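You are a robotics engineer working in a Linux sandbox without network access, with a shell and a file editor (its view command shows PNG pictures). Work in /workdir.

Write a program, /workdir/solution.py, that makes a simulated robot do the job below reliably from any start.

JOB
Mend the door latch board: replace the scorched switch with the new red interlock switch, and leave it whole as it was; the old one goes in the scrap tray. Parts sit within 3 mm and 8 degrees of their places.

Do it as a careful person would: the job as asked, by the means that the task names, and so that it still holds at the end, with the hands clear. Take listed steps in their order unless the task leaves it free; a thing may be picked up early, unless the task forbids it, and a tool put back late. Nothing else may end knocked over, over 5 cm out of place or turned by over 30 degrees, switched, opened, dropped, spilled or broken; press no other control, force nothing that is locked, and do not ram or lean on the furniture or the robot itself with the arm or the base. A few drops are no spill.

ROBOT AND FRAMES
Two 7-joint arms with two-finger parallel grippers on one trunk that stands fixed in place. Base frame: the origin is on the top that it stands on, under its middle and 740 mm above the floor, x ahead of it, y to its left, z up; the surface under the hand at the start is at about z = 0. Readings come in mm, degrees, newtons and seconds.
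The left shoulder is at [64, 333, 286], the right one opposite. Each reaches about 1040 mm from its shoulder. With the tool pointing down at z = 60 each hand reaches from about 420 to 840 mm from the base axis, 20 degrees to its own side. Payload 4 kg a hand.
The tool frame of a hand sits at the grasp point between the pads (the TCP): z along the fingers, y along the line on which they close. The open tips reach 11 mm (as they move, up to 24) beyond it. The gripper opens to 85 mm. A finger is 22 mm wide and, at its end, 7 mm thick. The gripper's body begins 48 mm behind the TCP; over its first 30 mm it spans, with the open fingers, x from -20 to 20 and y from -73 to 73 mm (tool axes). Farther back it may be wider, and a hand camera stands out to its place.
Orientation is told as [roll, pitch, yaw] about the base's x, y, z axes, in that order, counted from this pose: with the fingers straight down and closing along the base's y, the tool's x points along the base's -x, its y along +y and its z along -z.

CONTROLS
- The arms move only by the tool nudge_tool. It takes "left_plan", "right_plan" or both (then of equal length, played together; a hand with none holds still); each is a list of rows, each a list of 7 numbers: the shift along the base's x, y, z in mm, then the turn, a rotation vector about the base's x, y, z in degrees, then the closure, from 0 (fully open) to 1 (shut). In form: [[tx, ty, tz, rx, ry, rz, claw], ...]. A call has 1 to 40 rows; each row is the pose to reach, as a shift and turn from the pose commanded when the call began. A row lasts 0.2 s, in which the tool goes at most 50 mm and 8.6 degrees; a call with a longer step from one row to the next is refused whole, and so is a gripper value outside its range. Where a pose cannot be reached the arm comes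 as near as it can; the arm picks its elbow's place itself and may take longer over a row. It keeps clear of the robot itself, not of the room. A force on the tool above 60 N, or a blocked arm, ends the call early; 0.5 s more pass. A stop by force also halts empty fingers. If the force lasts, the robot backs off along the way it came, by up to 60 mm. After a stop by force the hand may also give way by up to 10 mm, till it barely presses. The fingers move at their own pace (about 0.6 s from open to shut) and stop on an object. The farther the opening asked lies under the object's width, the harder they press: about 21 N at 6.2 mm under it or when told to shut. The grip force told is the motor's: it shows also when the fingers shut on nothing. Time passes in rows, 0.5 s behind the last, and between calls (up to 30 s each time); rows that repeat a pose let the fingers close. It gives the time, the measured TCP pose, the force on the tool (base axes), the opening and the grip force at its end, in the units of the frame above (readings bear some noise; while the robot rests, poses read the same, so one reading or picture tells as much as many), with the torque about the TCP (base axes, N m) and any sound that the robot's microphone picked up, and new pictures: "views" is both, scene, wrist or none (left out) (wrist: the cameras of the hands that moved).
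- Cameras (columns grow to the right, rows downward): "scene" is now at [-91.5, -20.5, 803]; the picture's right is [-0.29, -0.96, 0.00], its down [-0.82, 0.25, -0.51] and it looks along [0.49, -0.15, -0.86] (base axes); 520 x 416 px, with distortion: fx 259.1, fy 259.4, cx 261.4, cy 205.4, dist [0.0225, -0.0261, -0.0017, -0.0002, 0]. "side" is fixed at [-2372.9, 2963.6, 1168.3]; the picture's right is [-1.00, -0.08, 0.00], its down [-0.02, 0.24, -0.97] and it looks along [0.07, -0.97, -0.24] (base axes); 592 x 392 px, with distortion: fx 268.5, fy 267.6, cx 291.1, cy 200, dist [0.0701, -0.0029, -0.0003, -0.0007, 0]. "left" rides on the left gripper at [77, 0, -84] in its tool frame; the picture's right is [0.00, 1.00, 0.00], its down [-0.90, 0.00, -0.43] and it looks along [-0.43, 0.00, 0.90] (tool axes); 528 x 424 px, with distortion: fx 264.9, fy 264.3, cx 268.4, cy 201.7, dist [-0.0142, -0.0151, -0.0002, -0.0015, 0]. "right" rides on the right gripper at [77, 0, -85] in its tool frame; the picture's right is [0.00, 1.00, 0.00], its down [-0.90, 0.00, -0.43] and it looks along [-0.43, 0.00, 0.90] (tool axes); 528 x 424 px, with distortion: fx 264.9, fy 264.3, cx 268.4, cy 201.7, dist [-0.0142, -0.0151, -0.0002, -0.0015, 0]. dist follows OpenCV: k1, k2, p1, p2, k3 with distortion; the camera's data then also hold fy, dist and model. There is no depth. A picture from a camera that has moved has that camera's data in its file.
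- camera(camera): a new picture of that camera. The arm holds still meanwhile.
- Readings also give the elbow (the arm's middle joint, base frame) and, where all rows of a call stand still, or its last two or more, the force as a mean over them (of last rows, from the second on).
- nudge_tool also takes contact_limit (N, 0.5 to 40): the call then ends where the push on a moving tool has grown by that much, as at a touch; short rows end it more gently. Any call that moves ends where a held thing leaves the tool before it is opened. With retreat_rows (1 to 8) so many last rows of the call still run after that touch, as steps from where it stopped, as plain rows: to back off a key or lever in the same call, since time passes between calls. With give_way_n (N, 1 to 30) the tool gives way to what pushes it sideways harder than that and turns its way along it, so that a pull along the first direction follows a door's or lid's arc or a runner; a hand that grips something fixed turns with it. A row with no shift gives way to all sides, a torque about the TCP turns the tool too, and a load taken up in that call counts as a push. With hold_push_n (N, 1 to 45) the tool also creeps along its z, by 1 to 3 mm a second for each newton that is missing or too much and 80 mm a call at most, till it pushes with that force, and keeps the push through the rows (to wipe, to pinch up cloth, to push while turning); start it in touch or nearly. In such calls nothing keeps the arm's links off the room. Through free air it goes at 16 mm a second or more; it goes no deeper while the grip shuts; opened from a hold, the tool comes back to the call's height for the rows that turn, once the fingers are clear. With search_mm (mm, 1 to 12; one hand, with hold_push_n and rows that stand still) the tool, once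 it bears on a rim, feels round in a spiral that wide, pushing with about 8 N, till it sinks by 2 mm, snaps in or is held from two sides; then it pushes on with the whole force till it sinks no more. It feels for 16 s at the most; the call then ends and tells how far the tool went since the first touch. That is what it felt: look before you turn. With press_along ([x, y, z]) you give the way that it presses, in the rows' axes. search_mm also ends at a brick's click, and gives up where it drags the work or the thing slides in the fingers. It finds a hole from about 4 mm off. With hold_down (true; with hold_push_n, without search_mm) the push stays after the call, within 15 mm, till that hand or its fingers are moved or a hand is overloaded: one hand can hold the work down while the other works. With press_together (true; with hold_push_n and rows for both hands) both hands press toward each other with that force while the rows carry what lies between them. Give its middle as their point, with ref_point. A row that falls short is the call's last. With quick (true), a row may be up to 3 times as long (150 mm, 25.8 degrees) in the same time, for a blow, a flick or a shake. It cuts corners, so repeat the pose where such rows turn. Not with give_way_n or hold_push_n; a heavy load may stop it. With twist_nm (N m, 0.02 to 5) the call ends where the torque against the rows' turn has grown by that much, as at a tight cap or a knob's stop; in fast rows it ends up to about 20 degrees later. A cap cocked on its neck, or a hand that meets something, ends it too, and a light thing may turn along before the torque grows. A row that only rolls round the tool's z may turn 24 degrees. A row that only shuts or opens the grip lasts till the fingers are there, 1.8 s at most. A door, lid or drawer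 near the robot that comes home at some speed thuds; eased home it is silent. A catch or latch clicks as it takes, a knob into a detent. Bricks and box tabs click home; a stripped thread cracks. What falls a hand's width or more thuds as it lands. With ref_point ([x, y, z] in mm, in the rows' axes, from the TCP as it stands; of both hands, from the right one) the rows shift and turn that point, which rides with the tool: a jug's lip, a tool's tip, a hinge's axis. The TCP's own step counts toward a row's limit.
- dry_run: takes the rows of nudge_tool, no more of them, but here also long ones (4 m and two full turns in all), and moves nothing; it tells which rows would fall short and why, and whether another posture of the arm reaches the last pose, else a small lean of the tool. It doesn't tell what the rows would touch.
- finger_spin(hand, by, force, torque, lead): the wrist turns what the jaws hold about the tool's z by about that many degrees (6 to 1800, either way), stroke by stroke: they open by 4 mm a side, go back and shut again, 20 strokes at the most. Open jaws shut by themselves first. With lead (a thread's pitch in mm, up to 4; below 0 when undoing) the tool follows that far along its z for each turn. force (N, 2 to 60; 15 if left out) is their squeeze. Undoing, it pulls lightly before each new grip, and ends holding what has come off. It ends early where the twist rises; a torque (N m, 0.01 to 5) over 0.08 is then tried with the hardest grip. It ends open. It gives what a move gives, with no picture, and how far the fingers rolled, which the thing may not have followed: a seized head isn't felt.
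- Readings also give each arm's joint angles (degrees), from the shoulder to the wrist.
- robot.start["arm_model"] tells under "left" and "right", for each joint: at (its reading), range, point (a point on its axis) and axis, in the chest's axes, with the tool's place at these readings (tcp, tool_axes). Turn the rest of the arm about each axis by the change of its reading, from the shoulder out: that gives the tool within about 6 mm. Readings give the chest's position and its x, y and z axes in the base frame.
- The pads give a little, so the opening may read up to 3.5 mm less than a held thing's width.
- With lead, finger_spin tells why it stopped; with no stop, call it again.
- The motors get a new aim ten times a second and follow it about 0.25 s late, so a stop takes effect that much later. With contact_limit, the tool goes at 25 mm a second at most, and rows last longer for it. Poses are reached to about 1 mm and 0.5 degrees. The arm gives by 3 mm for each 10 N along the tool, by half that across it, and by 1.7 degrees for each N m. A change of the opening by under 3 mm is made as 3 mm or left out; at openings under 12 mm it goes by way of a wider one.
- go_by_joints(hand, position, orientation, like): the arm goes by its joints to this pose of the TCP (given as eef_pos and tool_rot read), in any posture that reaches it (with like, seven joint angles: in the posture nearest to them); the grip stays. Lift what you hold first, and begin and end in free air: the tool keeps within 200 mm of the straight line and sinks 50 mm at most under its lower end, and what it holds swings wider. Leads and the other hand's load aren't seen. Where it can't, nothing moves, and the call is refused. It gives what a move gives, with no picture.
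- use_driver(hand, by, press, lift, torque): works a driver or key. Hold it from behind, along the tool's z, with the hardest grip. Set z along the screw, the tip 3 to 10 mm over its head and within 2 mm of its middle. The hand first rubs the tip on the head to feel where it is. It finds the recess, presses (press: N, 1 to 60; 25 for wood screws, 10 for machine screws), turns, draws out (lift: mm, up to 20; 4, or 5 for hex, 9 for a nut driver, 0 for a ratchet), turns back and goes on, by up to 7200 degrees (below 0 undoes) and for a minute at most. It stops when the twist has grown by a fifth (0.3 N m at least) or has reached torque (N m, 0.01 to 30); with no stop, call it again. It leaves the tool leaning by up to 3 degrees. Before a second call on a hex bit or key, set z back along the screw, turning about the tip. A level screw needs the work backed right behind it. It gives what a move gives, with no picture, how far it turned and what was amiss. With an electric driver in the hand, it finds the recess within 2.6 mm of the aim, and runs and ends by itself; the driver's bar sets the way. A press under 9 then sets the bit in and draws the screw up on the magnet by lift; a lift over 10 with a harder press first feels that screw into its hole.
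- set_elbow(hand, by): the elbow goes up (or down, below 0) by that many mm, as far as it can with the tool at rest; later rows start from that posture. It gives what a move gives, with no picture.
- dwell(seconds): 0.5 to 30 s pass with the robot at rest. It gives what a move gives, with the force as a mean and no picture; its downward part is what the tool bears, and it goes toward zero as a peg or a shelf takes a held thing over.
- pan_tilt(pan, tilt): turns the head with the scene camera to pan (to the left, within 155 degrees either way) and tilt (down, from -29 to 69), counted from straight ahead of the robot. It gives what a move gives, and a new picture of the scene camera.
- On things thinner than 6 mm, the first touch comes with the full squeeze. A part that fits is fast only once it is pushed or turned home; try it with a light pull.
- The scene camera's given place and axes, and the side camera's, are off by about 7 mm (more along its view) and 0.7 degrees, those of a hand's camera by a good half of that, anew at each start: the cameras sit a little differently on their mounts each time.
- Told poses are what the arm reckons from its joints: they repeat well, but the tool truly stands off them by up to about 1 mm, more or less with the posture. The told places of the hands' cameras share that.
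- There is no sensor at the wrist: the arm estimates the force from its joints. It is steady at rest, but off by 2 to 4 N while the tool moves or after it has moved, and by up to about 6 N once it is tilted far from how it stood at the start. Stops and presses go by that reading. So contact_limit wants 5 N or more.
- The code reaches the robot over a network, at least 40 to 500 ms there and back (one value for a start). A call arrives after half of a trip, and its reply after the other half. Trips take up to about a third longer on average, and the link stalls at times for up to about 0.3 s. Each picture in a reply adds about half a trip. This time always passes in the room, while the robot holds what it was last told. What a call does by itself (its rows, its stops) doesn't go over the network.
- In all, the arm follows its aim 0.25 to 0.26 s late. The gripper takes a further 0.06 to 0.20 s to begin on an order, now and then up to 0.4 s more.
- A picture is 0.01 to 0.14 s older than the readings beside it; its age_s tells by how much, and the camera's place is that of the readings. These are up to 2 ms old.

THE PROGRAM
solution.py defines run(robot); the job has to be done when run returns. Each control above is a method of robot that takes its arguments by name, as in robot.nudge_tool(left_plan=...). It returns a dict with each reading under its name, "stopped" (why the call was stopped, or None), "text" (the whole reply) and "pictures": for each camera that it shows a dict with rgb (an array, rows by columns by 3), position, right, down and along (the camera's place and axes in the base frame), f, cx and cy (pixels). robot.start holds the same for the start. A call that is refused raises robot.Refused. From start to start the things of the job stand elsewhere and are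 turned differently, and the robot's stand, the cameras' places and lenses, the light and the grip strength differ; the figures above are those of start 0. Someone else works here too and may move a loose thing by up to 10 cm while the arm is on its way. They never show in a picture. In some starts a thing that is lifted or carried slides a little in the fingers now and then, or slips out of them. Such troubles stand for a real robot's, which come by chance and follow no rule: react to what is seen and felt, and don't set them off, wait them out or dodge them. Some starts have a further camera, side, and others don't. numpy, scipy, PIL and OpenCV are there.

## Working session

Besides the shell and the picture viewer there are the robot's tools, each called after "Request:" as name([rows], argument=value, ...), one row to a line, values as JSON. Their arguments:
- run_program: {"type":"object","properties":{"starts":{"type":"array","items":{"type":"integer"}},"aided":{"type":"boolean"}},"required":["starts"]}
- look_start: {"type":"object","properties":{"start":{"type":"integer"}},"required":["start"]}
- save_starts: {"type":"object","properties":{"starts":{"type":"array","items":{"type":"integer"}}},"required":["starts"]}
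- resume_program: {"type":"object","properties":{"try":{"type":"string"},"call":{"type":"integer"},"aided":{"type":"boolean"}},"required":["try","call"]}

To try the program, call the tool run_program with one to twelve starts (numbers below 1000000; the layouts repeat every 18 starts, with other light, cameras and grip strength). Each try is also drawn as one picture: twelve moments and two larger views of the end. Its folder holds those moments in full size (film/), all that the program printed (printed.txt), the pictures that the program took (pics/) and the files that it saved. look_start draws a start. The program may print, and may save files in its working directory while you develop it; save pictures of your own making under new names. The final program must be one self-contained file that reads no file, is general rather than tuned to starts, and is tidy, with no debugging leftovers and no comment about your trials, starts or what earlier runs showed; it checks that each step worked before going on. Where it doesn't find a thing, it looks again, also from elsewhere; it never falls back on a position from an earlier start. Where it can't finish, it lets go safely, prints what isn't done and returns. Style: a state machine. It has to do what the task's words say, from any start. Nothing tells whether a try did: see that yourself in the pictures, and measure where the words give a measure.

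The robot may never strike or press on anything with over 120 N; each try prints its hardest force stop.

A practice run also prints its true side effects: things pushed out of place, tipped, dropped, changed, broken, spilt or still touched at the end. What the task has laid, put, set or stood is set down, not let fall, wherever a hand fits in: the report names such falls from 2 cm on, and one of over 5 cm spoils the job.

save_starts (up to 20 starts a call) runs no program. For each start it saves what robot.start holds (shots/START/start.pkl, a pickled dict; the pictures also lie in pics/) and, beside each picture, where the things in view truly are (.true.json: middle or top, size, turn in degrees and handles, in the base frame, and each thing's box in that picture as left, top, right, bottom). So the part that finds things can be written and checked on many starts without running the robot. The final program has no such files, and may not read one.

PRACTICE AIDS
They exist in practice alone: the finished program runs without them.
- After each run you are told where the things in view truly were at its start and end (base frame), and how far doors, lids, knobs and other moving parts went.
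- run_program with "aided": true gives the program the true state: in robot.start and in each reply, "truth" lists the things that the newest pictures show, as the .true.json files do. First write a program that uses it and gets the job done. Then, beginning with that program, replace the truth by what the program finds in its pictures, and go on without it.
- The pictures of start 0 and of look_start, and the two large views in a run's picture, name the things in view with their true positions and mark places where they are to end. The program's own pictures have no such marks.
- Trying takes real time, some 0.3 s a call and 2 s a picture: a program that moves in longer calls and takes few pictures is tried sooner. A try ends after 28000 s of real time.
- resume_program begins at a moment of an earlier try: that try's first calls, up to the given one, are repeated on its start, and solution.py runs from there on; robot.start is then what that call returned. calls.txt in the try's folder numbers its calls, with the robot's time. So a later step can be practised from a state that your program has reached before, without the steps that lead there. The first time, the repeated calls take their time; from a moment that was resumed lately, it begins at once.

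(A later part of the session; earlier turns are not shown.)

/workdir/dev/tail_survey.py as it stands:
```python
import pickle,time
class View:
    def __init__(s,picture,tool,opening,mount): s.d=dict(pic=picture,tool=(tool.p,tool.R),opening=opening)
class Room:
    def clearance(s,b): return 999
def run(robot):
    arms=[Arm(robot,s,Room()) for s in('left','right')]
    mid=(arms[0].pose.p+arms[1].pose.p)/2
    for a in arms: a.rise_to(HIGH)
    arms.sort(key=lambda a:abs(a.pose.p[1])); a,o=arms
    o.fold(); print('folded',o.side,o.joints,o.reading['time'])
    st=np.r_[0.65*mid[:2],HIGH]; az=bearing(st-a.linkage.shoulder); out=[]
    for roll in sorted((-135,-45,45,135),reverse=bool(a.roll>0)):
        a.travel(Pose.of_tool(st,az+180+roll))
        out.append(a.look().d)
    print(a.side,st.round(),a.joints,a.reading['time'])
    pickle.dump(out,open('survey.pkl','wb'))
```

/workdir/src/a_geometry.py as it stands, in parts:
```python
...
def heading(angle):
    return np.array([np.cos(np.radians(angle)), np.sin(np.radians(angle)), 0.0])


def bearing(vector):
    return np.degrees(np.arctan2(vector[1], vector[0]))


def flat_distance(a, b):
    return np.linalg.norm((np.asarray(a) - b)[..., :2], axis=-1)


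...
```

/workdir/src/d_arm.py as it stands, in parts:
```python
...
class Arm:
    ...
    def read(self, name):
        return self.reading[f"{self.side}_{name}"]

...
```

Request:
run_program(starts=[0,1,2,3,4,5,6,7,8])

```text
start 0: the program ran to its end; ended at 24 s after 13 calls; force stops 0; side effects: none; picture: runs/010_start0/film.png
truly, at the start (base frame, mm): latch board middle [377.0, -217.0, 24.0], turned -24.0 degrees; grey monitor switch middle [344.0, -198.0, 24.0], turned -24.0 degrees; red interlock switch middle [213.0, -115.0, 5.0], turned -129.0 degrees; blue sensing switch middle [417.0, -230.0, 24.0], turned -24.0 degrees; keeper bar middle [377.0, -217.0, 34.0], turned -24.0 degrees; retainer cap middle [315.0, -190.0, 47.0], turned -24.0 degrees; retainer cap middle [439.0, -245.0, 47.0], turned -24.0 degrees; scorched switch middle [380.0, -214.0, 24.0], turned -24.0 degrees; scrap top [511.0, -387.0, 4.0], turned -45.0 degrees; leaflet middle [551.0, -71.0, 133.0], turned -40.0 degrees; scrap tray middle [511.0, -387.0, 12.0], turned -45.0 degrees
truly, at the end (base frame, mm): latch board middle [377.0, -217.0, 24.0], turned -24.0 degrees; grey monitor switch middle [344.0, -198.0, 24.0], turned -24.0 degrees; red interlock switch middle [213.0, -115.0, 5.0], turned -129.0 degrees; blue sensing switch middle [417.0, -230.0, 24.0], turned -24.0 degrees; keeper bar middle [377.0, -217.0, 34.0], turned -24.0 degrees; retainer cap middle [315.0, -190.0, 47.0], turned -24.0 degrees; retainer cap middle [439.0, -245.0, 47.0], turned -24.0 degrees; scorched switch middle [380.0, -214.0, 24.0], turned -24.0 degrees; scrap top [511.0, -387.0, 4.0], turned -45.0 degrees; leaflet middle [551.0, -71.0, 133.0], turned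 -40.0 degrees
folded right [ 33.7 -24.9   0.3  39.8  -2.4  20.  -98.4] 12.0
left [ 256. -152.  400.] [  89.7   34.2   51.3   50.4  -27.   104.7 -118.4] 23.7

start 1: the program ran to its end; ended at 25 s after 13 calls; force stops 0; side effects: none; picture: runs/010_start1/film.png
truly, at the start (base frame, mm): latch board middle [227.0, 143.0, 24.0], turned -115.0 degrees; grey monitor switch middle [246.0, 176.0, 24.0], turned -115.0 degrees; red interlock switch middle [99.0, 27.0, 5.0], turned 154.0 degrees; blue sensing switch middle [213.0, 103.0, 24.0], turned -115.0 degrees; keeper bar middle [227.0, 143.0, 34.0], turned -115.0 degrees; retainer cap middle [255.0, 205.0, 47.0], turned -115.0 degrees; retainer cap middle [198.0, 81.0, 47.0], turned -115.0 degrees; scorched switch middle [230.0, 140.0, 24.0], turned -115.0 degrees; scrap top [187.0, -135.0, 4.0], turned -90.0 degrees; leaflet middle [428.0, 249.0, 133.0], turned -91.0 degrees; scrap tray middle [187.0, -135.0, 12.0], turned -90.0 degrees
truly, at the end (base frame, mm): latch board middle [227.0, 143.0, 24.0], turned -115.0 degrees; grey monitor switch middle [246.0, 176.0, 24.0], turned -115.0 degrees; red interlock switch middle [99.0, 27.0, 5.0], turned 154.0 degrees; blue sensing switch middle [213.0, 103.0, 24.0], turned -115.0 degrees; keeper bar middle [227.0, 143.0, 34.0], turned -115.0 degrees; retainer cap middle [255.0, 205.0, 47.0], turned -115.0 degrees; retainer cap middle [198.0, 81.0, 47.0], turned -115.0 degrees; scorched switch middle [230.0, 140.0, 24.0], turned -115.0 degrees; scrap top [187.0, -135.0, 4.0], turned -90.0 degrees; leaflet middle [428.0, 249.0, 133.0], turned -91.0 degrees
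folded left [ 32.7 -24.9   0.9  39.7  -6.   20.3 -87.8] 11.5
right [292. 152. 400.] [  83.    35.9   48.    45.8  -27.   106.1 -120. ] 24.4

start 2: the program ran to its end; ended at 24 s after 13 calls; force stops 0; side effects: none; picture: runs/010_start2/film.png
truly, at the start (base frame, mm): latch board middle [251.0, 51.0, 24.0], turned -114.0 degrees; grey monitor switch middle [270.0, 85.0, 24.0], turned -114.0 degrees; blue sensing switch middle [238.0, 12.0, 24.0], turned -114.0 degrees; keeper bar middle [251.0, 51.0, 34.0], turned -114.0 degrees; retainer cap middle [278.0, 113.0, 47.0], turned -114.0 degrees; scorched switch middle [254.0, 48.0, 24.0], turned -114.0 degrees; scrap top [237.0, -185.0, 4.0], turned -90.0 degrees; leaflet middle [477.0, 53.0, 133.0], turned -81.0 degrees; scrap tray middle [237.0, -185.0, 12.0], turned -90.0 degrees
truly, at the end (base frame, mm): latch board middle [251.0, 51.0, 24.0], turned -114.0 degrees; grey monitor switch middle [270.0, 85.0, 24.0], turned -114.0 degrees; red interlock switch middle [217.0, 221.0, 5.0], turned 73.0 degrees; blue sensing switch middle [238.0, 12.0, 24.0], turned -114.0 degrees; keeper bar middle [251.0, 51.0, 34.0], turned -114.0 degrees; retainer cap middle [278.0, 113.0, 47.0], turned -114.0 degrees; retainer cap middle [223.0, -11.0, 47.0], turned -114.0 degrees; scorched switch middle [254.0, 48.0, 24.0], turned -114.0 degrees; scrap top [237.0, -185.0, 4.0], turned -90.0 degrees; leaflet middle [477.0, 53.0, 133.0], turned -81.0 degrees
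folded left [ 35.  -24.9  -0.1  39.5   0.7  20.7  70.8] 12.8
right [298.  54. 400.] [  68.2   19.    15.9   66.7   -5.1   94.7 -130.6] 24.1

start 3: the program ran to its end; ended at 23 s after 13 calls; force stops 0; side effects: none; picture: runs/010_start3/film.png
truly, at the start (base frame, mm): latch board middle [301.0, -131.0, 24.0], turned -41.0 degrees; grey monitor switch middle [274.0, -103.0, 24.0], turned -41.0 degrees; blue sensing switch middle [335.0, -155.0, 24.0], turned -41.0 degrees; keeper bar middle [301.0, -131.0, 34.0], turned -41.0 degrees; retainer cap middle [352.0, -176.0, 47.0], turned -41.0 degrees; scorched switch middle [305.0, -129.0, 24.0], turned -41.0 degrees; scrap top [440.0, -317.0, 4.0], turned -45.0 degrees; leaflet middle [490.0, -5.0, 133.0], turned -53.0 degrees; scrap tray middle [440.0, -317.0, 12.0], turned -45.0 degrees
truly, at the end (base frame, mm): latch board middle [301.0, -131.0, 24.0], turned -41.0 degrees; grey monitor switch middle [274.0, -103.0, 24.0], turned -41.0 degrees; red interlock switch middle [192.0, -304.0, 5.0], turned -149.0 degrees; blue sensing switch middle [335.0, -155.0, 24.0], turned -41.0 degrees; keeper bar middle [301.0, -131.0, 34.0], turned -41.0 degrees; retainer cap middle [249.0, -87.0, 47.0], turned -41.0 degrees; retainer cap middle [352.0, -176.0, 47.0], turned -41.0 degrees; scorched switch middle [305.0, -129.0, 24.0], turned -41.0 degrees; scrap top [440.0, -317.0, 4.0], turned -45.0 degrees; leaflet middle [490.0, -5.0, 133.0], turned -53.0 degrees; scrap tray middle [440.0, -317.0, 12.0], turned -45.0 degrees
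folded right [ 32.9 -25.1   1.   40.3  -5.9  19.8 -87.7] 11.3
left [ 283. -175.  400.] [  82.1   39.2   47.8   39.5  -29.5  109.  -121.1] 23.2

start 4: the program ran to its end; ended at 23 s after 13 calls; force stops 0; side effects: none; picture: runs/010_start4/film.png
truly, at the start (base frame, mm): latch board middle [305.0, -338.0, 24.0], turned 7.0 degrees; grey monitor switch middle [266.0, -338.0, 24.0], turned 7.0 degrees; red interlock switch middle [371.0, -205.0, 5.0], turned 54.0 degrees; blue sensing switch middle [346.0, -329.0, 24.0], turned 7.0 degrees; keeper bar middle [305.0, -338.0, 34.0], turned 7.0 degrees; retainer cap middle [373.0, -330.0, 47.0], turned 7.0 degrees; scorched switch middle [306.0, -333.0, 24.0], turned 7.0 degrees; scrap top [511.0, -387.0, 4.0], turned -45.0 degrees; leaflet middle [529.0, -47.0, 133.0], turned -45.0 degrees; scrap tray middle [511.0, -387.0, 12.0], turned -45.0 degrees
truly, at the end (base frame, mm): latch board middle [305.0, -338.0, 24.0], turned 7.0 degrees; grey monitor switch middle [266.0, -338.0, 24.0], turned 7.0 degrees; red interlock switch middle [371.0, -205.0, 5.0], turned 54.0 degrees; blue sensing switch middle [346.0, -329.0, 24.0], turned 7.0 degrees; keeper bar middle [305.0, -338.0, 34.0], turned 7.0 degrees; retainer cap middle [237.0, -345.0, 47.0], turned 7.0 degrees; retainer cap middle [373.0, -330.0, 47.0], turned 7.0 degrees; scorched switch middle [306.0, -333.0, 24.0], turned 7.0 degrees; scrap top [511.0, -387.0, 4.0], turned -45.0 degrees; leaflet middle [529.0, -47.0, 133.0], turned -45.0 degrees
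folded right [ 33.7 -25.    0.4  39.9  -2.6  20.2 -89. ] 11.1
left [ 274. -165.  400.] [  75.5   33.8   22.6   43.8  -12.7  103.9 -128.4] 22.8

start 5: the program ran to its end; ended at 24 s after 13 calls; force stops 0; side effects: none; picture: runs/010_start5/film.png
truly, at the start (base frame, mm): latch board middle [217.0, 119.0, 24.0], turned -105.0 degrees; grey monitor switch middle [231.0, 156.0, 24.0], turned -105.0 degrees; red interlock switch middle [241.0, 350.0, 5.0], turned -170.0 degrees; blue sensing switch middle [211.0, 79.0, 24.0], turned -105.0 degrees; keeper bar middle [217.0, 119.0, 34.0], turned -105.0 degrees; retainer cap middle [235.0, 185.0, 47.0], turned -105.0 degrees; retainer cap middle [199.0, 54.0, 47.0], turned -105.0 degrees; scorched switch middle [221.0, 117.0, 24.0], turned -105.0 degrees; scrap top [187.0, -135.0, 4.0], turned -90.0 degrees; leaflet middle [442.0, 168.0, 133.0], turned -78.0 degrees; scrap tray middle [187.0, -135.0, 12.0], turned -90.0 degrees
truly, at the end (base frame, mm): latch board middle [217.0, 119.0, 24.0], turned -105.0 degrees; grey monitor switch middle [231.0, 156.0, 24.0], turned -105.0 degrees; red interlock switch middle [241.0, 350.0, 5.0], turned -170.0 degrees; blue sensing switch middle [211.0, 79.0, 24.0], turned -105.0 degrees; keeper bar middle [217.0, 119.0, 34.0], turned -105.0 degrees; retainer cap middle [235.0, 185.0, 47.0], turned -105.0 degrees; retainer cap middle [199.0, 54.0, 47.0], turned -105.0 degrees; scorched switch middle [221.0, 117.0, 24.0], turned -105.0 degrees; leaflet middle [442.0, 168.0, 133.0], turned -78.0 degrees
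folded left [ 33.6 -25.    0.5  40.1  -3.5  19.9 -88.2] 11.2
right [285. 198. 400.] [  75.3   41.9   31.7   29.7  -22.1  111.3 -127.2] 23.3

start 6: the program ran to its end; ended at 25 s after 13 calls; force stops 0; side effects: none; picture: runs/010_start6/film.png
truly, at the start (base frame, mm): latch board middle [207.0, 12.0, 24.0], turned -135.0 degrees; grey monitor switch middle [237.0, 36.0, 24.0], turned -135.0 degrees; red interlock switch middle [234.0, 179.0, 5.0], turned -96.0 degrees; keeper bar middle [207.0, 12.0, 34.0], turned -135.0 degrees; retainer cap middle [255.0, 59.0, 47.0], turned -135.0 degrees; retainer cap middle [159.0, -36.0, 47.0], turned -135.0 degrees; scorched switch middle [209.0, 8.0, 24.0], turned -135.0 degrees; scrap top [237.0, -185.0, 4.0], turned -90.0 degrees; leaflet middle [472.0, 10.0, 133.0], turned -75.0 degrees; scrap tray middle [237.0, -185.0, 12.0], turned -90.0 degrees
truly, at the end (base frame, mm): latch board middle [207.0, 12.0, 24.0], turned -135.0 degrees; grey monitor switch middle [237.0, 36.0, 24.0], turned -135.0 degrees; red interlock switch middle [234.0, 179.0, 5.0], turned -96.0 degrees; blue sensing switch middle [181.0, -21.0, 24.0], turned -135.0 degrees; keeper bar middle [207.0, 12.0, 34.0], turned -135.0 degrees; retainer cap middle [255.0, 59.0, 47.0], turned -135.0 degrees; retainer cap middle [159.0, -36.0, 47.0], turned -135.0 degrees; scorched switch middle [209.0, 8.0, 24.0], turned -135.0 degrees; scrap top [237.0, -185.0, 4.0], turned -90.0 degrees; leaflet middle [472.0, 10.0, 133.0], turned -75.0 degrees; scrap tray middle [237.0, -185.0, 12.0], turned -90.0 degrees
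folded left [ 34.4 -25.    0.2  39.8  -1.7  20.3  91. ] 11.1
right [273.   8. 400.] [  51.4   12.    -8.3   76.     1.7   92.2 -136.8] 24.4

start 7: the program crashed; ended at 12 s after 5 calls; force stops 0; side effects: none; picture: runs/010_start7/film.png
truly, at the start (base frame, mm): latch board middle [365.0, -272.0, 24.0], turned -56.0 degrees; grey monitor switch middle [347.0, -237.0, 24.0], turned -56.0 degrees; red interlock switch middle [180.0, -230.0, 5.0], turned -8.0 degrees; blue sensing switch middle [392.0, -303.0, 24.0], turned -56.0 degrees; keeper bar middle [365.0, -272.0, 34.0], turned -56.0 degrees; retainer cap middle [327.0, -216.0, 47.0], turned -56.0 degrees; retainer cap middle [404.0, -328.0, 47.0], turned -56.0 degrees; scorched switch middle [369.0, -270.0, 24.0], turned -56.0 degrees; scrap top [511.0, -387.0, 4.0], turned -45.0 degrees; leaflet middle [481.0, -50.0, 133.0], turned -57.0 degrees; scrap tray middle [511.0, -387.0, 12.0], turned -45.0 degrees
truly, at the end (base frame, mm): latch board middle [365.0, -272.0, 24.0], turned -56.0 degrees; grey monitor switch middle [347.0, -237.0, 24.0], turned -56.0 degrees; red interlock switch middle [180.0, -230.0, 5.0], turned -8.0 degrees; blue sensing switch middle [392.0, -303.0, 24.0], turned -56.0 degrees; keeper bar middle [365.0, -272.0, 34.0], turned -56.0 degrees; retainer cap middle [327.0, -216.0, 47.0], turned -56.0 degrees; retainer cap middle [404.0, -328.0, 47.0], turned -56.0 degrees; scorched switch middle [369.0, -270.0, 24.0], turned -56.0 degrees; scrap top [511.0, -387.0, 4.0], turned -45.0 degrees; leaflet middle [481.0, -50.0, 133.0], turned -57.0 degrees
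folded right [ 33.7 -24.8   0.7  39.6  -3.8  20.5 -88.1] 12.0
Traceback (most recent call last):
  File "solution.py", line 426, in run
    a.travel(Pose.of_tool(st,az+180+roll))
    ~~~~~~~~^^^^^^^^^^^^^^^^^^^^^^^^^^^^^^
  File "solution.py", line 366, in travel
    raise Trouble(f"the {self.side} hand cannot reach {goal.p.round()}")
<run_path>.Trouble: the left hand cannot reach [ 286. -234.  400.]

start 8: the program ran to its end; ended at 27 s after 13 calls; force stops 0; side effects: none; picture: runs/010_start8/film.png
truly, at the start (base frame, mm): latch board middle [230.0, -23.0, 24.0], turned -76.0 degrees; grey monitor switch middle [225.0, 16.0, 24.0], turned -76.0 degrees; red interlock switch middle [256.0, 206.0, 5.0], turned 81.0 degrees; blue sensing switch middle [243.0, -62.0, 24.0], turned -76.0 degrees; keeper bar middle [230.0, -23.0, 34.0], turned -76.0 degrees; retainer cap middle [214.0, 44.0, 47.0], turned -76.0 degrees; retainer cap middle [246.0, -89.0, 47.0], turned -76.0 degrees; scorched switch middle [234.0, -23.0, 24.0], turned -76.0 degrees; scrap top [287.0, -235.0, 4.0], turned -90.0 degrees; leaflet middle [523.0, 63.0, 133.0], turned -86.0 degrees; scrap tray middle [287.0, -235.0, 12.0], turned -90.0 degrees
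truly, at the end (base frame, mm): latch board middle [230.0, -23.0, 24.0], turned -76.0 degrees; grey monitor switch middle [225.0, 16.0, 24.0], turned -76.0 degrees; red interlock switch middle [256.0, 206.0, 5.0], turned 81.0 degrees; blue sensing switch middle [243.0, -62.0, 24.0], turned -76.0 degrees; keeper bar middle [230.0, -23.0, 34.0], turned -76.0 degrees; retainer cap middle [214.0, 44.0, 47.0], turned -76.0 degrees; retainer cap middle [246.0, -89.0, 47.0], turned -76.0 degrees; scorched switch middle [234.0, -23.0, 24.0], turned -76.0 degrees; scrap top [287.0, -235.0, 4.0], turned -90.0 degrees; leaflet middle [523.0, 63.0, 133.0], turned -86.0 degrees; scrap tray middle [287.0, -235.0, 12.0], turned -90.0 degrees
folded right [ 35.3 -24.9  -0.1  39.8   0.9  20.4  88.6] 12.3
left [250. -51. 400.] [  75.4   15.3   17.    71.9   -4.2   93.4 -130.7] 26.0
```

```bash
cd /workdir && python3 - <<'E'
t=open('dev/tail_survey.py').read()
t=t.replace("az=bearing(st-a.linkage.shoulder); out=[]","az=bearing(st-a.linkage.shoulder); out=[]; r=flat_distance(st,a.linkage.shoulder); st=st-max(0,r-540)*heading(az)")
open('dev/tail_survey.py','w').write(t)
E
cat src/a_geometry.py src/d_arm.py dev/tail_survey.py > solution.py
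```

```text
(no output)
```

Request:
run_program(starts=[7,9,10,11,12,13,14,15,16,17])

```text
start 7: the program ran to its end; ended at 27 s after 13 calls; force stops 0; side effects: none; picture: runs/011_start7/film.png
truly, at the start (base frame, mm): latch board middle [365.0, -272.0, 24.0], turned -56.0 degrees; grey monitor switch middle [347.0, -237.0, 24.0], turned -56.0 degrees; red interlock switch middle [180.0, -230.0, 5.0], turned -8.0 degrees; blue sensing switch middle [392.0, -303.0, 24.0], turned -56.0 degrees; keeper bar middle [365.0, -272.0, 34.0], turned -56.0 degrees; retainer cap middle [327.0, -216.0, 47.0], turned -56.0 degrees; retainer cap middle [404.0, -328.0, 47.0], turned -56.0 degrees; scorched switch middle [369.0, -270.0, 24.0], turned -56.0 degrees; scrap top [511.0, -387.0, 4.0], turned -45.0 degrees; leaflet middle [481.0, -50.0, 133.0], turned -57.0 degrees; scrap tray middle [511.0, -387.0, 12.0], turned -45.0 degrees
truly, at the end (base frame, mm): latch board middle [365.0, -272.0, 24.0], turned -56.0 degrees; grey monitor switch middle [347.0, -237.0, 24.0], turned -56.0 degrees; red interlock switch middle [180.0, -230.0, 5.0], turned -8.0 degrees; blue sensing switch middle [392.0, -303.0, 24.0], turned -56.0 degrees; keeper bar middle [365.0, -272.0, 34.0], turned -56.0 degrees; retainer cap middle [327.0, -216.0, 47.0], turned -56.0 degrees; retainer cap middle [404.0, -328.0, 47.0], turned -56.0 degrees; scorched switch middle [369.0, -270.0, 24.0], turned -56.0 degrees; scrap top [511.0, -387.0, 4.0], turned -45.0 degrees; leaflet middle [481.0, -50.0, 133.0], turned -57.0 degrees
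folded right [ 33.7 -24.9   1.   40.1  -5.2  19.7 -86.9] 12.6
left [ 261. -171.  400.] [  72.1   33.6   10.3   43.    -6.   103.6 -131.9] 25.9

start 9: the program ran to its end; ended at 25 s after 13 calls; force stops 0; side effects: none; picture: runs/011_start9/film.png
truly, at the start (base frame, mm): latch board middle [232.0, 191.0, 24.0], turned -52.0 degrees; grey monitor switch middle [212.0, 224.0, 24.0], turned -52.0 degrees; red interlock switch middle [65.0, 176.0, 5.0], turned -77.0 degrees; blue sensing switch middle [260.0, 160.0, 24.0], turned -52.0 degrees; keeper bar middle [232.0, 190.0, 34.0], turned -52.0 degrees; retainer cap middle [190.0, 244.0, 47.0], turned -52.0 degrees; retainer cap middle [273.0, 137.0, 47.0], turned -52.0 degrees; scorched switch middle [236.0, 192.0, 24.0], turned -52.0 degrees; scrap top [187.0, -35.0, 4.0], turned -90.0 degrees; leaflet middle [491.0, 239.0, 133.0], turned -94.0 degrees; scrap tray middle [187.0, -35.0, 12.0], turned -90.0 degrees
truly, at the end (base frame, mm): latch board middle [232.0, 191.0, 24.0], turned -52.0 degrees; grey monitor switch middle [212.0, 224.0, 24.0], turned -52.0 degrees; red interlock switch middle [65.0, 176.0, 5.0], turned -77.0 degrees; blue sensing switch middle [260.0, 160.0, 24.0], turned -52.0 degrees; keeper bar middle [232.0, 190.0, 34.0], turned -52.0 degrees; retainer cap middle [190.0, 244.0, 47.0], turned -52.0 degrees; retainer cap middle [273.0, 137.0, 47.0], turned -52.0 degrees; scorched switch middle [236.0, 192.0, 24.0], turned -52.0 degrees; scrap top [187.0, -35.0, 4.0], turned -90.0 degrees; leaflet middle [491.0, 239.0, 133.0], turned -94.0 degrees
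folded left [ 33.4 -25.    0.6  40.1  -3.7  19.9 -88.3] 11.1
right [251. 175. 400.] [  87.2   37.    48.7   43.9  -28.3  107.3 -119.9] 24.6

start 10: the program ran to its end; ended at 23 s after 13 calls; force stops 0; side effects: none; picture: runs/011_start10/film.png
truly, at the start (base frame, mm): latch board middle [176.0, 13.0, 24.0], turned -56.0 degrees; red interlock switch middle [286.0, 343.0, 5.0], turned 18.0 degrees; keeper bar middle [176.0, 13.0, 34.0], turned -56.0 degrees; retainer cap middle [138.0, 69.0, 47.0], turned -56.0 degrees; retainer cap middle [214.0, -43.0, 47.0], turned -56.0 degrees; scrap top [287.0, -185.0, 4.0], turned -90.0 degrees; leaflet middle [497.0, 194.0, 133.0], turned -105.0 degrees; scrap tray middle [287.0, -185.0, 12.0], turned -90.0 degrees
truly, at the end (base frame, mm): latch board middle [176.0, 13.0, 24.0], turned -56.0 degrees; grey monitor switch middle [158.0, 48.0, 24.0], turned -56.0 degrees; red interlock switch middle [286.0, 343.0, 5.0], turned 18.0 degrees; blue sensing switch middle [202.0, -19.0, 24.0], turned -56.0 degrees; keeper bar middle [176.0, 13.0, 34.0], turned -56.0 degrees; retainer cap middle [138.0, 69.0, 47.0], turned -56.0 degrees; retainer cap middle [214.0, -43.0, 47.0], turned -56.0 degrees; scorched switch middle [180.0, 14.0, 24.0], turned -56.0 degrees; scrap top [287.0, -185.0, 4.0], turned -90.0 degrees; leaflet middle [497.0, 194.0, 133.0], turned -105.0 degrees
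folded left [ 34.3 -25.   -0.2  39.9   0.1  20.2  90. ] 10.7
right [302.  38. 400.] [  60.4   17.3    5.7   68.6   -1.7   93.9 -133.5] 22.4

start 11: the program ran to its end; ended at 23 s after 13 calls; force stops 0; side effects: none; picture: runs/011_start11/film.png
truly, at the start (base frame, mm): latch board middle [280.0, 114.0, 24.0], turned -93.0 degrees; grey monitor switch middle [286.0, 152.0, 24.0], turned -93.0 degrees; red interlock switch middle [176.0, -156.0, 5.0], turned 117.0 degrees; blue sensing switch middle [283.0, 72.0, 24.0], turned -93.0 degrees; keeper bar middle [280.0, 114.0, 34.0], turned -93.0 degrees; retainer cap middle [284.0, 181.0, 47.0], turned -93.0 degrees; retainer cap middle [277.0, 46.0, 47.0], turned -93.0 degrees; scorched switch middle [285.0, 112.0, 24.0], turned -93.0 degrees; scrap top [287.0, -235.0, 4.0], turned -90.0 degrees; leaflet middle [571.0, -21.0, 133.0], turned -93.0 degrees; scrap tray middle [287.0, -235.0, 12.0], turned -90.0 degrees
truly, at the end (base frame, mm): latch board middle [280.0, 114.0, 24.0], turned -93.0 degrees; grey monitor switch middle [286.0, 152.0, 24.0], turned -93.0 degrees; red interlock switch middle [176.0, -156.0, 5.0], turned 117.0 degrees; blue sensing switch middle [283.0, 72.0, 24.0], turned -93.0 degrees; keeper bar middle [280.0, 114.0, 34.0], turned -93.0 degrees; retainer cap middle [284.0, 181.0, 47.0], turned -93.0 degrees; retainer cap middle [277.0, 46.0, 47.0], turned -93.0 degrees; scorched switch middle [285.0, 112.0, 24.0], turned -93.0 degrees; scrap top [287.0, -235.0, 4.0], turned -90.0 degrees; leaflet middle [571.0, -21.0, 133.0], turned -93.0 degrees
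folded right [ 35.8 -24.9  -0.1  39.8   1.1  20.2  90. ] 11.3
left [296. -11. 400.] [  56.2   13.7    1.7   73.5   -0.5   92.7 -134.5] 22.8

start 12: the program ran to its end; ended at 29 s after 13 calls; force stops 0; side effects: none; picture: runs/011_start12/film.png
truly, at the start (base frame, mm): latch board middle [185.0, 98.0, 24.0], turned -131.0 degrees; red interlock switch middle [230.0, -58.0, 5.0], turned -152.0 degrees; leaflet middle [497.0, 130.0, 133.0], turned -87.0 degrees; scrap tray middle [237.0, -185.0, 12.0], turned -90.0 degrees
truly, at the end (base frame, mm): latch board middle [185.0, 98.0, 24.0], turned -131.0 degrees; grey monitor switch middle [214.0, 124.0, 24.0], turned -131.0 degrees; red interlock switch middle [230.0, -58.0, 5.0], turned -152.0 degrees; blue sensing switch middle [161.0, 64.0, 24.0], turned -131.0 degrees; keeper bar middle [185.0, 98.0, 34.0], turned -131.0 degrees; retainer cap middle [230.0, 149.0, 47.0], turned -131.0 degrees; retainer cap middle [140.0, 47.0, 47.0], turned -131.0 degrees; scorched switch middle [188.0, 94.0, 24.0], turned -131.0 degrees; scrap top [237.0, -185.0, 4.0], turned -90.0 degrees; leaflet middle [497.0, 130.0, 133.0], turned -87.0 degrees
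folded left [ 35.3 -24.9  -0.1  39.7   0.9  20.2  88.8] 13.5
right [294.  63. 400.] [  65.3   19.7    9.8   65.4   -3.3   94.9 -132.1] 28.3

start 13: the program ran to its end; ended at 25 s after 13 calls; force stops 0; side effects: none; picture: runs/011_start13/film.png
truly, at the start (base frame, mm): latch board middle [28.0, 164.0, 24.0], turned -49.0 degrees; red interlock switch middle [187.0, 351.0, 5.0], turned -26.0 degrees; keeper bar middle [28.0, 164.0, 34.0], turned -49.0 degrees; retainer cap middle [-17.0, 215.0, 47.0], turned -49.0 degrees; retainer cap middle [72.0, 112.0, 47.0], turned -49.0 degrees; scrap top [238.0, 36.0, 4.0], turned -23.0 degrees; leaflet middle [487.0, 220.0, 133.0], turned -97.0 degrees; scrap tray middle [238.0, 36.0, 12.0], turned -23.0 degrees
truly, at the end (base frame, mm): latch board middle [28.0, 164.0, 24.0], turned -49.0 degrees; grey monitor switch middle [6.0, 196.0, 24.0], turned -49.0 degrees; red interlock switch middle [187.0, 351.0, 5.0], turned -26.0 degrees; blue sensing switch middle [58.0, 135.0, 24.0], turned -49.0 degrees; keeper bar middle [28.0, 164.0, 34.0], turned -49.0 degrees; retainer cap middle [-17.0, 215.0, 47.0], turned -49.0 degrees; retainer cap middle [72.0, 112.0, 47.0], turned -49.0 degrees; scorched switch middle [32.0, 166.0, 24.0], turned -49.0 degrees; scrap top [238.0, 36.0, 4.0], turned -23.0 degrees; leaflet middle [487.0, 220.0, 133.0], turned -97.0 degrees; scrap tray middle [238.0, 36.0, 12.0], turned -23.0 degrees
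folded left [ 33.1 -25.    0.8  39.9  -5.   20.2 -87.8] 11.4
right [262. 171. 400.] [  85.6   37.1   47.9   43.6  -28.   107.4 -120.3] 24.7

start 14: the program ran to its end; ended at 26 s after 13 calls; force stops 0; side effects: none; picture: runs/011_start14/film.png
truly, at the start (base frame, mm): latch board middle [246.0, -21.0, 24.0], turned -92.0 degrees; grey monitor switch middle [251.0, 18.0, 24.0], turned -92.0 degrees; blue sensing switch middle [249.0, -62.0, 24.0], turned -92.0 degrees; scorched switch middle [250.0, -22.0, 24.0], turned -92.0 degrees; scrap top [287.0, -235.0, 4.0], turned -90.0 degrees; leaflet middle [470.0, 78.0, 133.0], turned -80.0 degrees; scrap tray middle [287.0, -235.0, 12.0], turned -90.0 degrees
truly, at the end (base frame, mm): latch board middle [246.0, -21.0, 24.0], turned -92.0 degrees; grey monitor switch middle [251.0, 18.0, 24.0], turned -92.0 degrees; red interlock switch middle [166.0, 119.0, 5.0], turned 154.0 degrees; blue sensing switch middle [249.0, -62.0, 24.0], turned -92.0 degrees; keeper bar middle [246.0, -21.0, 34.0], turned -92.0 degrees; retainer cap middle [248.0, 47.0, 47.0], turned -92.0 degrees; retainer cap middle [243.0, -89.0, 47.0], turned -92.0 degrees; scorched switch middle [250.0, -22.0, 24.0], turned -92.0 degrees; scrap top [287.0, -235.0, 4.0], turned -90.0 degrees; leaflet middle [470.0, 78.0, 133.0], turned -80.0 degrees; scrap tray middle [287.0, -235.0, 12.0], turned -90.0 degrees
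folded right [ 34.4 -24.8  -0.1  39.2  -0.2  20.9  89.5] 12.4
left [301. -39. 400.] [  59.5   17.4    4.3   68.5   -1.4   94.2 -133.5] 25.7

start 15: the program ran to its end; ended at 26 s after 13 calls; force stops 0; side effects: none; picture: runs/011_start15/film.png
truly, at the start (base frame, mm): latch board middle [227.0, -3.0, 24.0], turned -83.0 degrees; grey monitor switch middle [227.0, 36.0, 24.0], turned -83.0 degrees; red interlock switch middle [201.0, 232.0, 5.0], turned -25.0 degrees; blue sensing switch middle [236.0, -43.0, 24.0], turned -83.0 degrees; keeper bar middle [227.0, -3.0, 34.0], turned -83.0 degrees; retainer cap middle [220.0, 65.0, 47.0], turned -83.0 degrees; retainer cap middle [235.0, -70.0, 47.0], turned -83.0 degrees; scorched switch middle [232.0, -3.0, 24.0], turned -83.0 degrees; scrap top [237.0, -185.0, 4.0], turned -90.0 degrees; leaflet middle [486.0, -3.0, 133.0], turned -89.0 degrees; scrap tray middle [237.0, -185.0, 12.0], turned -90.0 degrees
truly, at the end (base frame, mm): latch board middle [227.0, -3.0, 24.0], turned -83.0 degrees; grey monitor switch middle [227.0, 36.0, 24.0], turned -83.0 degrees; red interlock switch middle [201.0, 232.0, 5.0], turned -25.0 degrees; blue sensing switch middle [236.0, -43.0, 24.0], turned -83.0 degrees; keeper bar middle [227.0, -3.0, 34.0], turned -83.0 degrees; retainer cap middle [220.0, 65.0, 47.0], turned -83.0 degrees; retainer cap middle [235.0, -70.0, 47.0], turned -83.0 degrees; scorched switch middle [232.0, -3.0, 24.0], turned -83.0 degrees; scrap top [237.0, -185.0, 4.0], turned -90.0 degrees; leaflet middle [486.0, -3.0, 133.0], turned -89.0 degrees; scrap tray middle [237.0, -185.0, 12.0], turned -90.0 degrees
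folded right [ 35.7 -24.9  -0.1  39.7   0.9  20.3  89.7] 12.0
left [298.  -2. 400.] [  53.    12.9   -1.3   74.6    0.    92.4 -135. ] 25.8

start 16: the program ran to its end; ended at 25 s after 13 calls; force stops 0; side effects: none; picture: runs/011_start16/film.png
truly, at the start (base frame, mm): latch board middle [222.0, 47.0, 24.0], turned -16.0 degrees; blue sensing switch middle [263.0, 39.0, 24.0], turned -16.0 degrees; keeper bar middle [222.0, 47.0, 34.0], turned -16.0 degrees; retainer cap middle [288.0, 28.0, 47.0], turned -16.0 degrees; leaflet middle [475.0, 138.0, 133.0], turned -79.0 degrees; scrap tray middle [237.0, -185.0, 12.0], turned -90.0 degrees
truly, at the end (base frame, mm): latch board middle [222.0, 47.0, 24.0], turned -16.0 degrees; grey monitor switch middle [186.0, 61.0, 24.0], turned -16.0 degrees; red interlock switch middle [218.0, 264.0, 5.0], turned 154.0 degrees; blue sensing switch middle [263.0, 39.0, 24.0], turned -16.0 degrees; keeper bar middle [222.0, 47.0, 34.0], turned -16.0 degrees; retainer cap middle [157.0, 65.0, 47.0], turned -16.0 degrees; retainer cap middle [288.0, 28.0, 47.0], turned -16.0 degrees; scorched switch middle [224.0, 50.0, 24.0], turned -16.0 degrees; scrap top [237.0, -185.0, 4.0], turned -90.0 degrees; leaflet middle [475.0, 138.0, 133.0], turned -79.0 degrees
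folded left [ 34.7 -25.    0.1  40.5  -0.7  19.5  90.5] 11.9
right [299.  41. 400.] [  60.4   17.7    5.1   68.2   -1.6   94.2 -133.6] 24.3

start 17: the program ran to its end; ended at 26 s after 13 calls; force stops 0; side effects: none; picture: runs/011_start17/film.png
truly, at the start (base frame, mm): latch board middle [219.0, 16.0, 24.0], turned -68.0 degrees; red interlock switch middle [248.0, 183.0, 5.0], turned 78.0 degrees; keeper bar middle [219.0, 16.0, 34.0], turned -68.0 degrees; retainer cap middle [194.0, 79.0, 47.0], turned -68.0 degrees; retainer cap middle [245.0, -47.0, 47.0], turned -68.0 degrees; scrap top [237.0, -185.0, 4.0], turned -90.0 degrees; leaflet middle [516.0, -16.0, 133.0], turned -84.0 degrees; scrap tray middle [237.0, -185.0, 12.0], turned -90.0 degrees
truly, at the end (base frame, mm): latch board middle [219.0, 16.0, 24.0], turned -68.0 degrees; grey monitor switch middle [209.0, 53.0, 24.0], turned -68.0 degrees; red interlock switch middle [248.0, 183.0, 5.0], turned 78.0 degrees; blue sensing switch middle [239.0, -21.0, 24.0], turned -68.0 degrees; keeper bar middle [219.0, 16.0, 34.0], turned -68.0 degrees; retainer cap middle [194.0, 79.0, 47.0], turned -68.0 degrees; retainer cap middle [245.0, -47.0, 47.0], turned -68.0 degrees; scorched switch middle [224.0, 16.0, 24.0], turned -68.0 degrees; scrap top [237.0, -185.0, 4.0], turned -90.0 degrees; leaflet middle [516.0, -16.0, 133.0], turned -84.0 degrees; scrap tray middle [237.0, -185.0, 12.0], turned -90.0 degrees
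folded right [ 34.7 -25.    0.   40.1  -0.4  20.   89.2] 11.5
left [301. -22. 400.] [  56.9   15.5    2.3   71.2   -0.8   93.3 -134. ] 25.2
```

```bash
cd /workdir && ls runs/011_start7 runs/011_start7/pics && cat > dev/truth.py <<'E'
# layout: board(x,y,yaw), red switch(x,y,yaw), tray(x,y,yaw), leaflet(x,y,yaw)
T={0:((377,-217,-24),(213,-115,-129),(511,-387,-45),(551,-71,-40)),
1:((227,143,-115),(99,27,154),(187,-135,-90),(428,249,-91)),
2:((251,51,-114),(217,221,73),(237,-185,-90),(477,53,-81)),
3:((301,-131,-41),(192,-304,-149),(440,-317,-45),(490,-5,-53)),
4:((305,-338,7),(371,-205,54),(511,-387,-45),(529,-47,-45)),
5:((217,119,-105),(241,350,-170),(187,-135,-90),(442,168,-78)),
6:((207,12,-135),(234,179,-96),(237,-185,-90),(472,10,-75)),
7:((365,-272,-56),(180,-230,-8),(511,-387,-45),(481,-50,-57)),
8:((230,-23,-76),(256,206,81),(287,-235,-90),(523,63,-86)),
9:((232,191,-52),(65,176,-77),(187,-35,-90),(491,239,-94)),
10:((176,13,-56),(286,343,18),(287,-185,-90),(497,194,-105)),
11:((280,114,-93),(176,-156,117),(287,-235,-90),(571,-21,-93)),
12:((185,98,-131),(230,-58,-152),(237,-185,-90),(497,130,-87)),
13:((28,164,-49),(187,351,-26),(238,36,-23),(487,220,-97)),
14:((246,-21,-92),(166,119,154),(287,-235,-90),(470,78,-80)),
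15:((227,-3,-83),(201,232,-25),(237,-185,-90),(486,-3,-89)),
16:((222,47,-16),(218,264,154),(237,-185,-90),(475,138,-79)),
17:((219,16,-68),(248,183,78),(237,-185,-90),(516,-16,-84))}
def survey(i): return f'runs/010_start{i}/survey.pkl' if i in(0,1,2,3,4,5,6,8) else f'runs/011_start{i}/survey.pkl'
E
python3 - <<'E'
import sys; sys.path.insert(0,'dev')
from truth import *
import pickle,cv2,numpy as np
rows=[]
for i in (0,1,4,13):
    d=pickle.load(open(survey(i),'rb'))
    rows.append(np.hstack([x['pic']['rgb'][:,:,::-1] for x in d]))
cv2.imwrite('view/a.png',cv2.resize(np.vstack(rows),None,fx=.9,fy=.9,interpolation=cv2.INTER_AREA))
print({k:(v if k!='rgb' else v.shape) for k,v in d[0]['pic'].items()})
E
```

```text
runs/011_start7:
calls.txt
film
film.png
pics
printed.txt
solution.py
survey.pkl

runs/011_start7/pics:
000_left.json
000_left.png
000_right.json
000_right.png
000_scene.json
000_scene.png
009_left.json
009_left.png
012_left.json
012_left.png
014_left.json
014_left.png
017_left.json
017_left.png
{'position': array([191.2, 141.5, 484. ]), 'right': array([-0.3926,  0.9197, -0.0025]), 'down': array([0.8298, 0.3554, 0.4302]), 'along': array([ 0.3966,  0.1669, -0.9027]), 'f': 264.9, 'cx': 268.4, 'cy': 201.7, 'fy': 264.3, 'dist': array([-0.0142, -0.0151, -0.0002, -0.0015,  0.    ]), 'model': 'radial', 'age_s': 0.084, 'rgb': (424, 528, 3)}
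```

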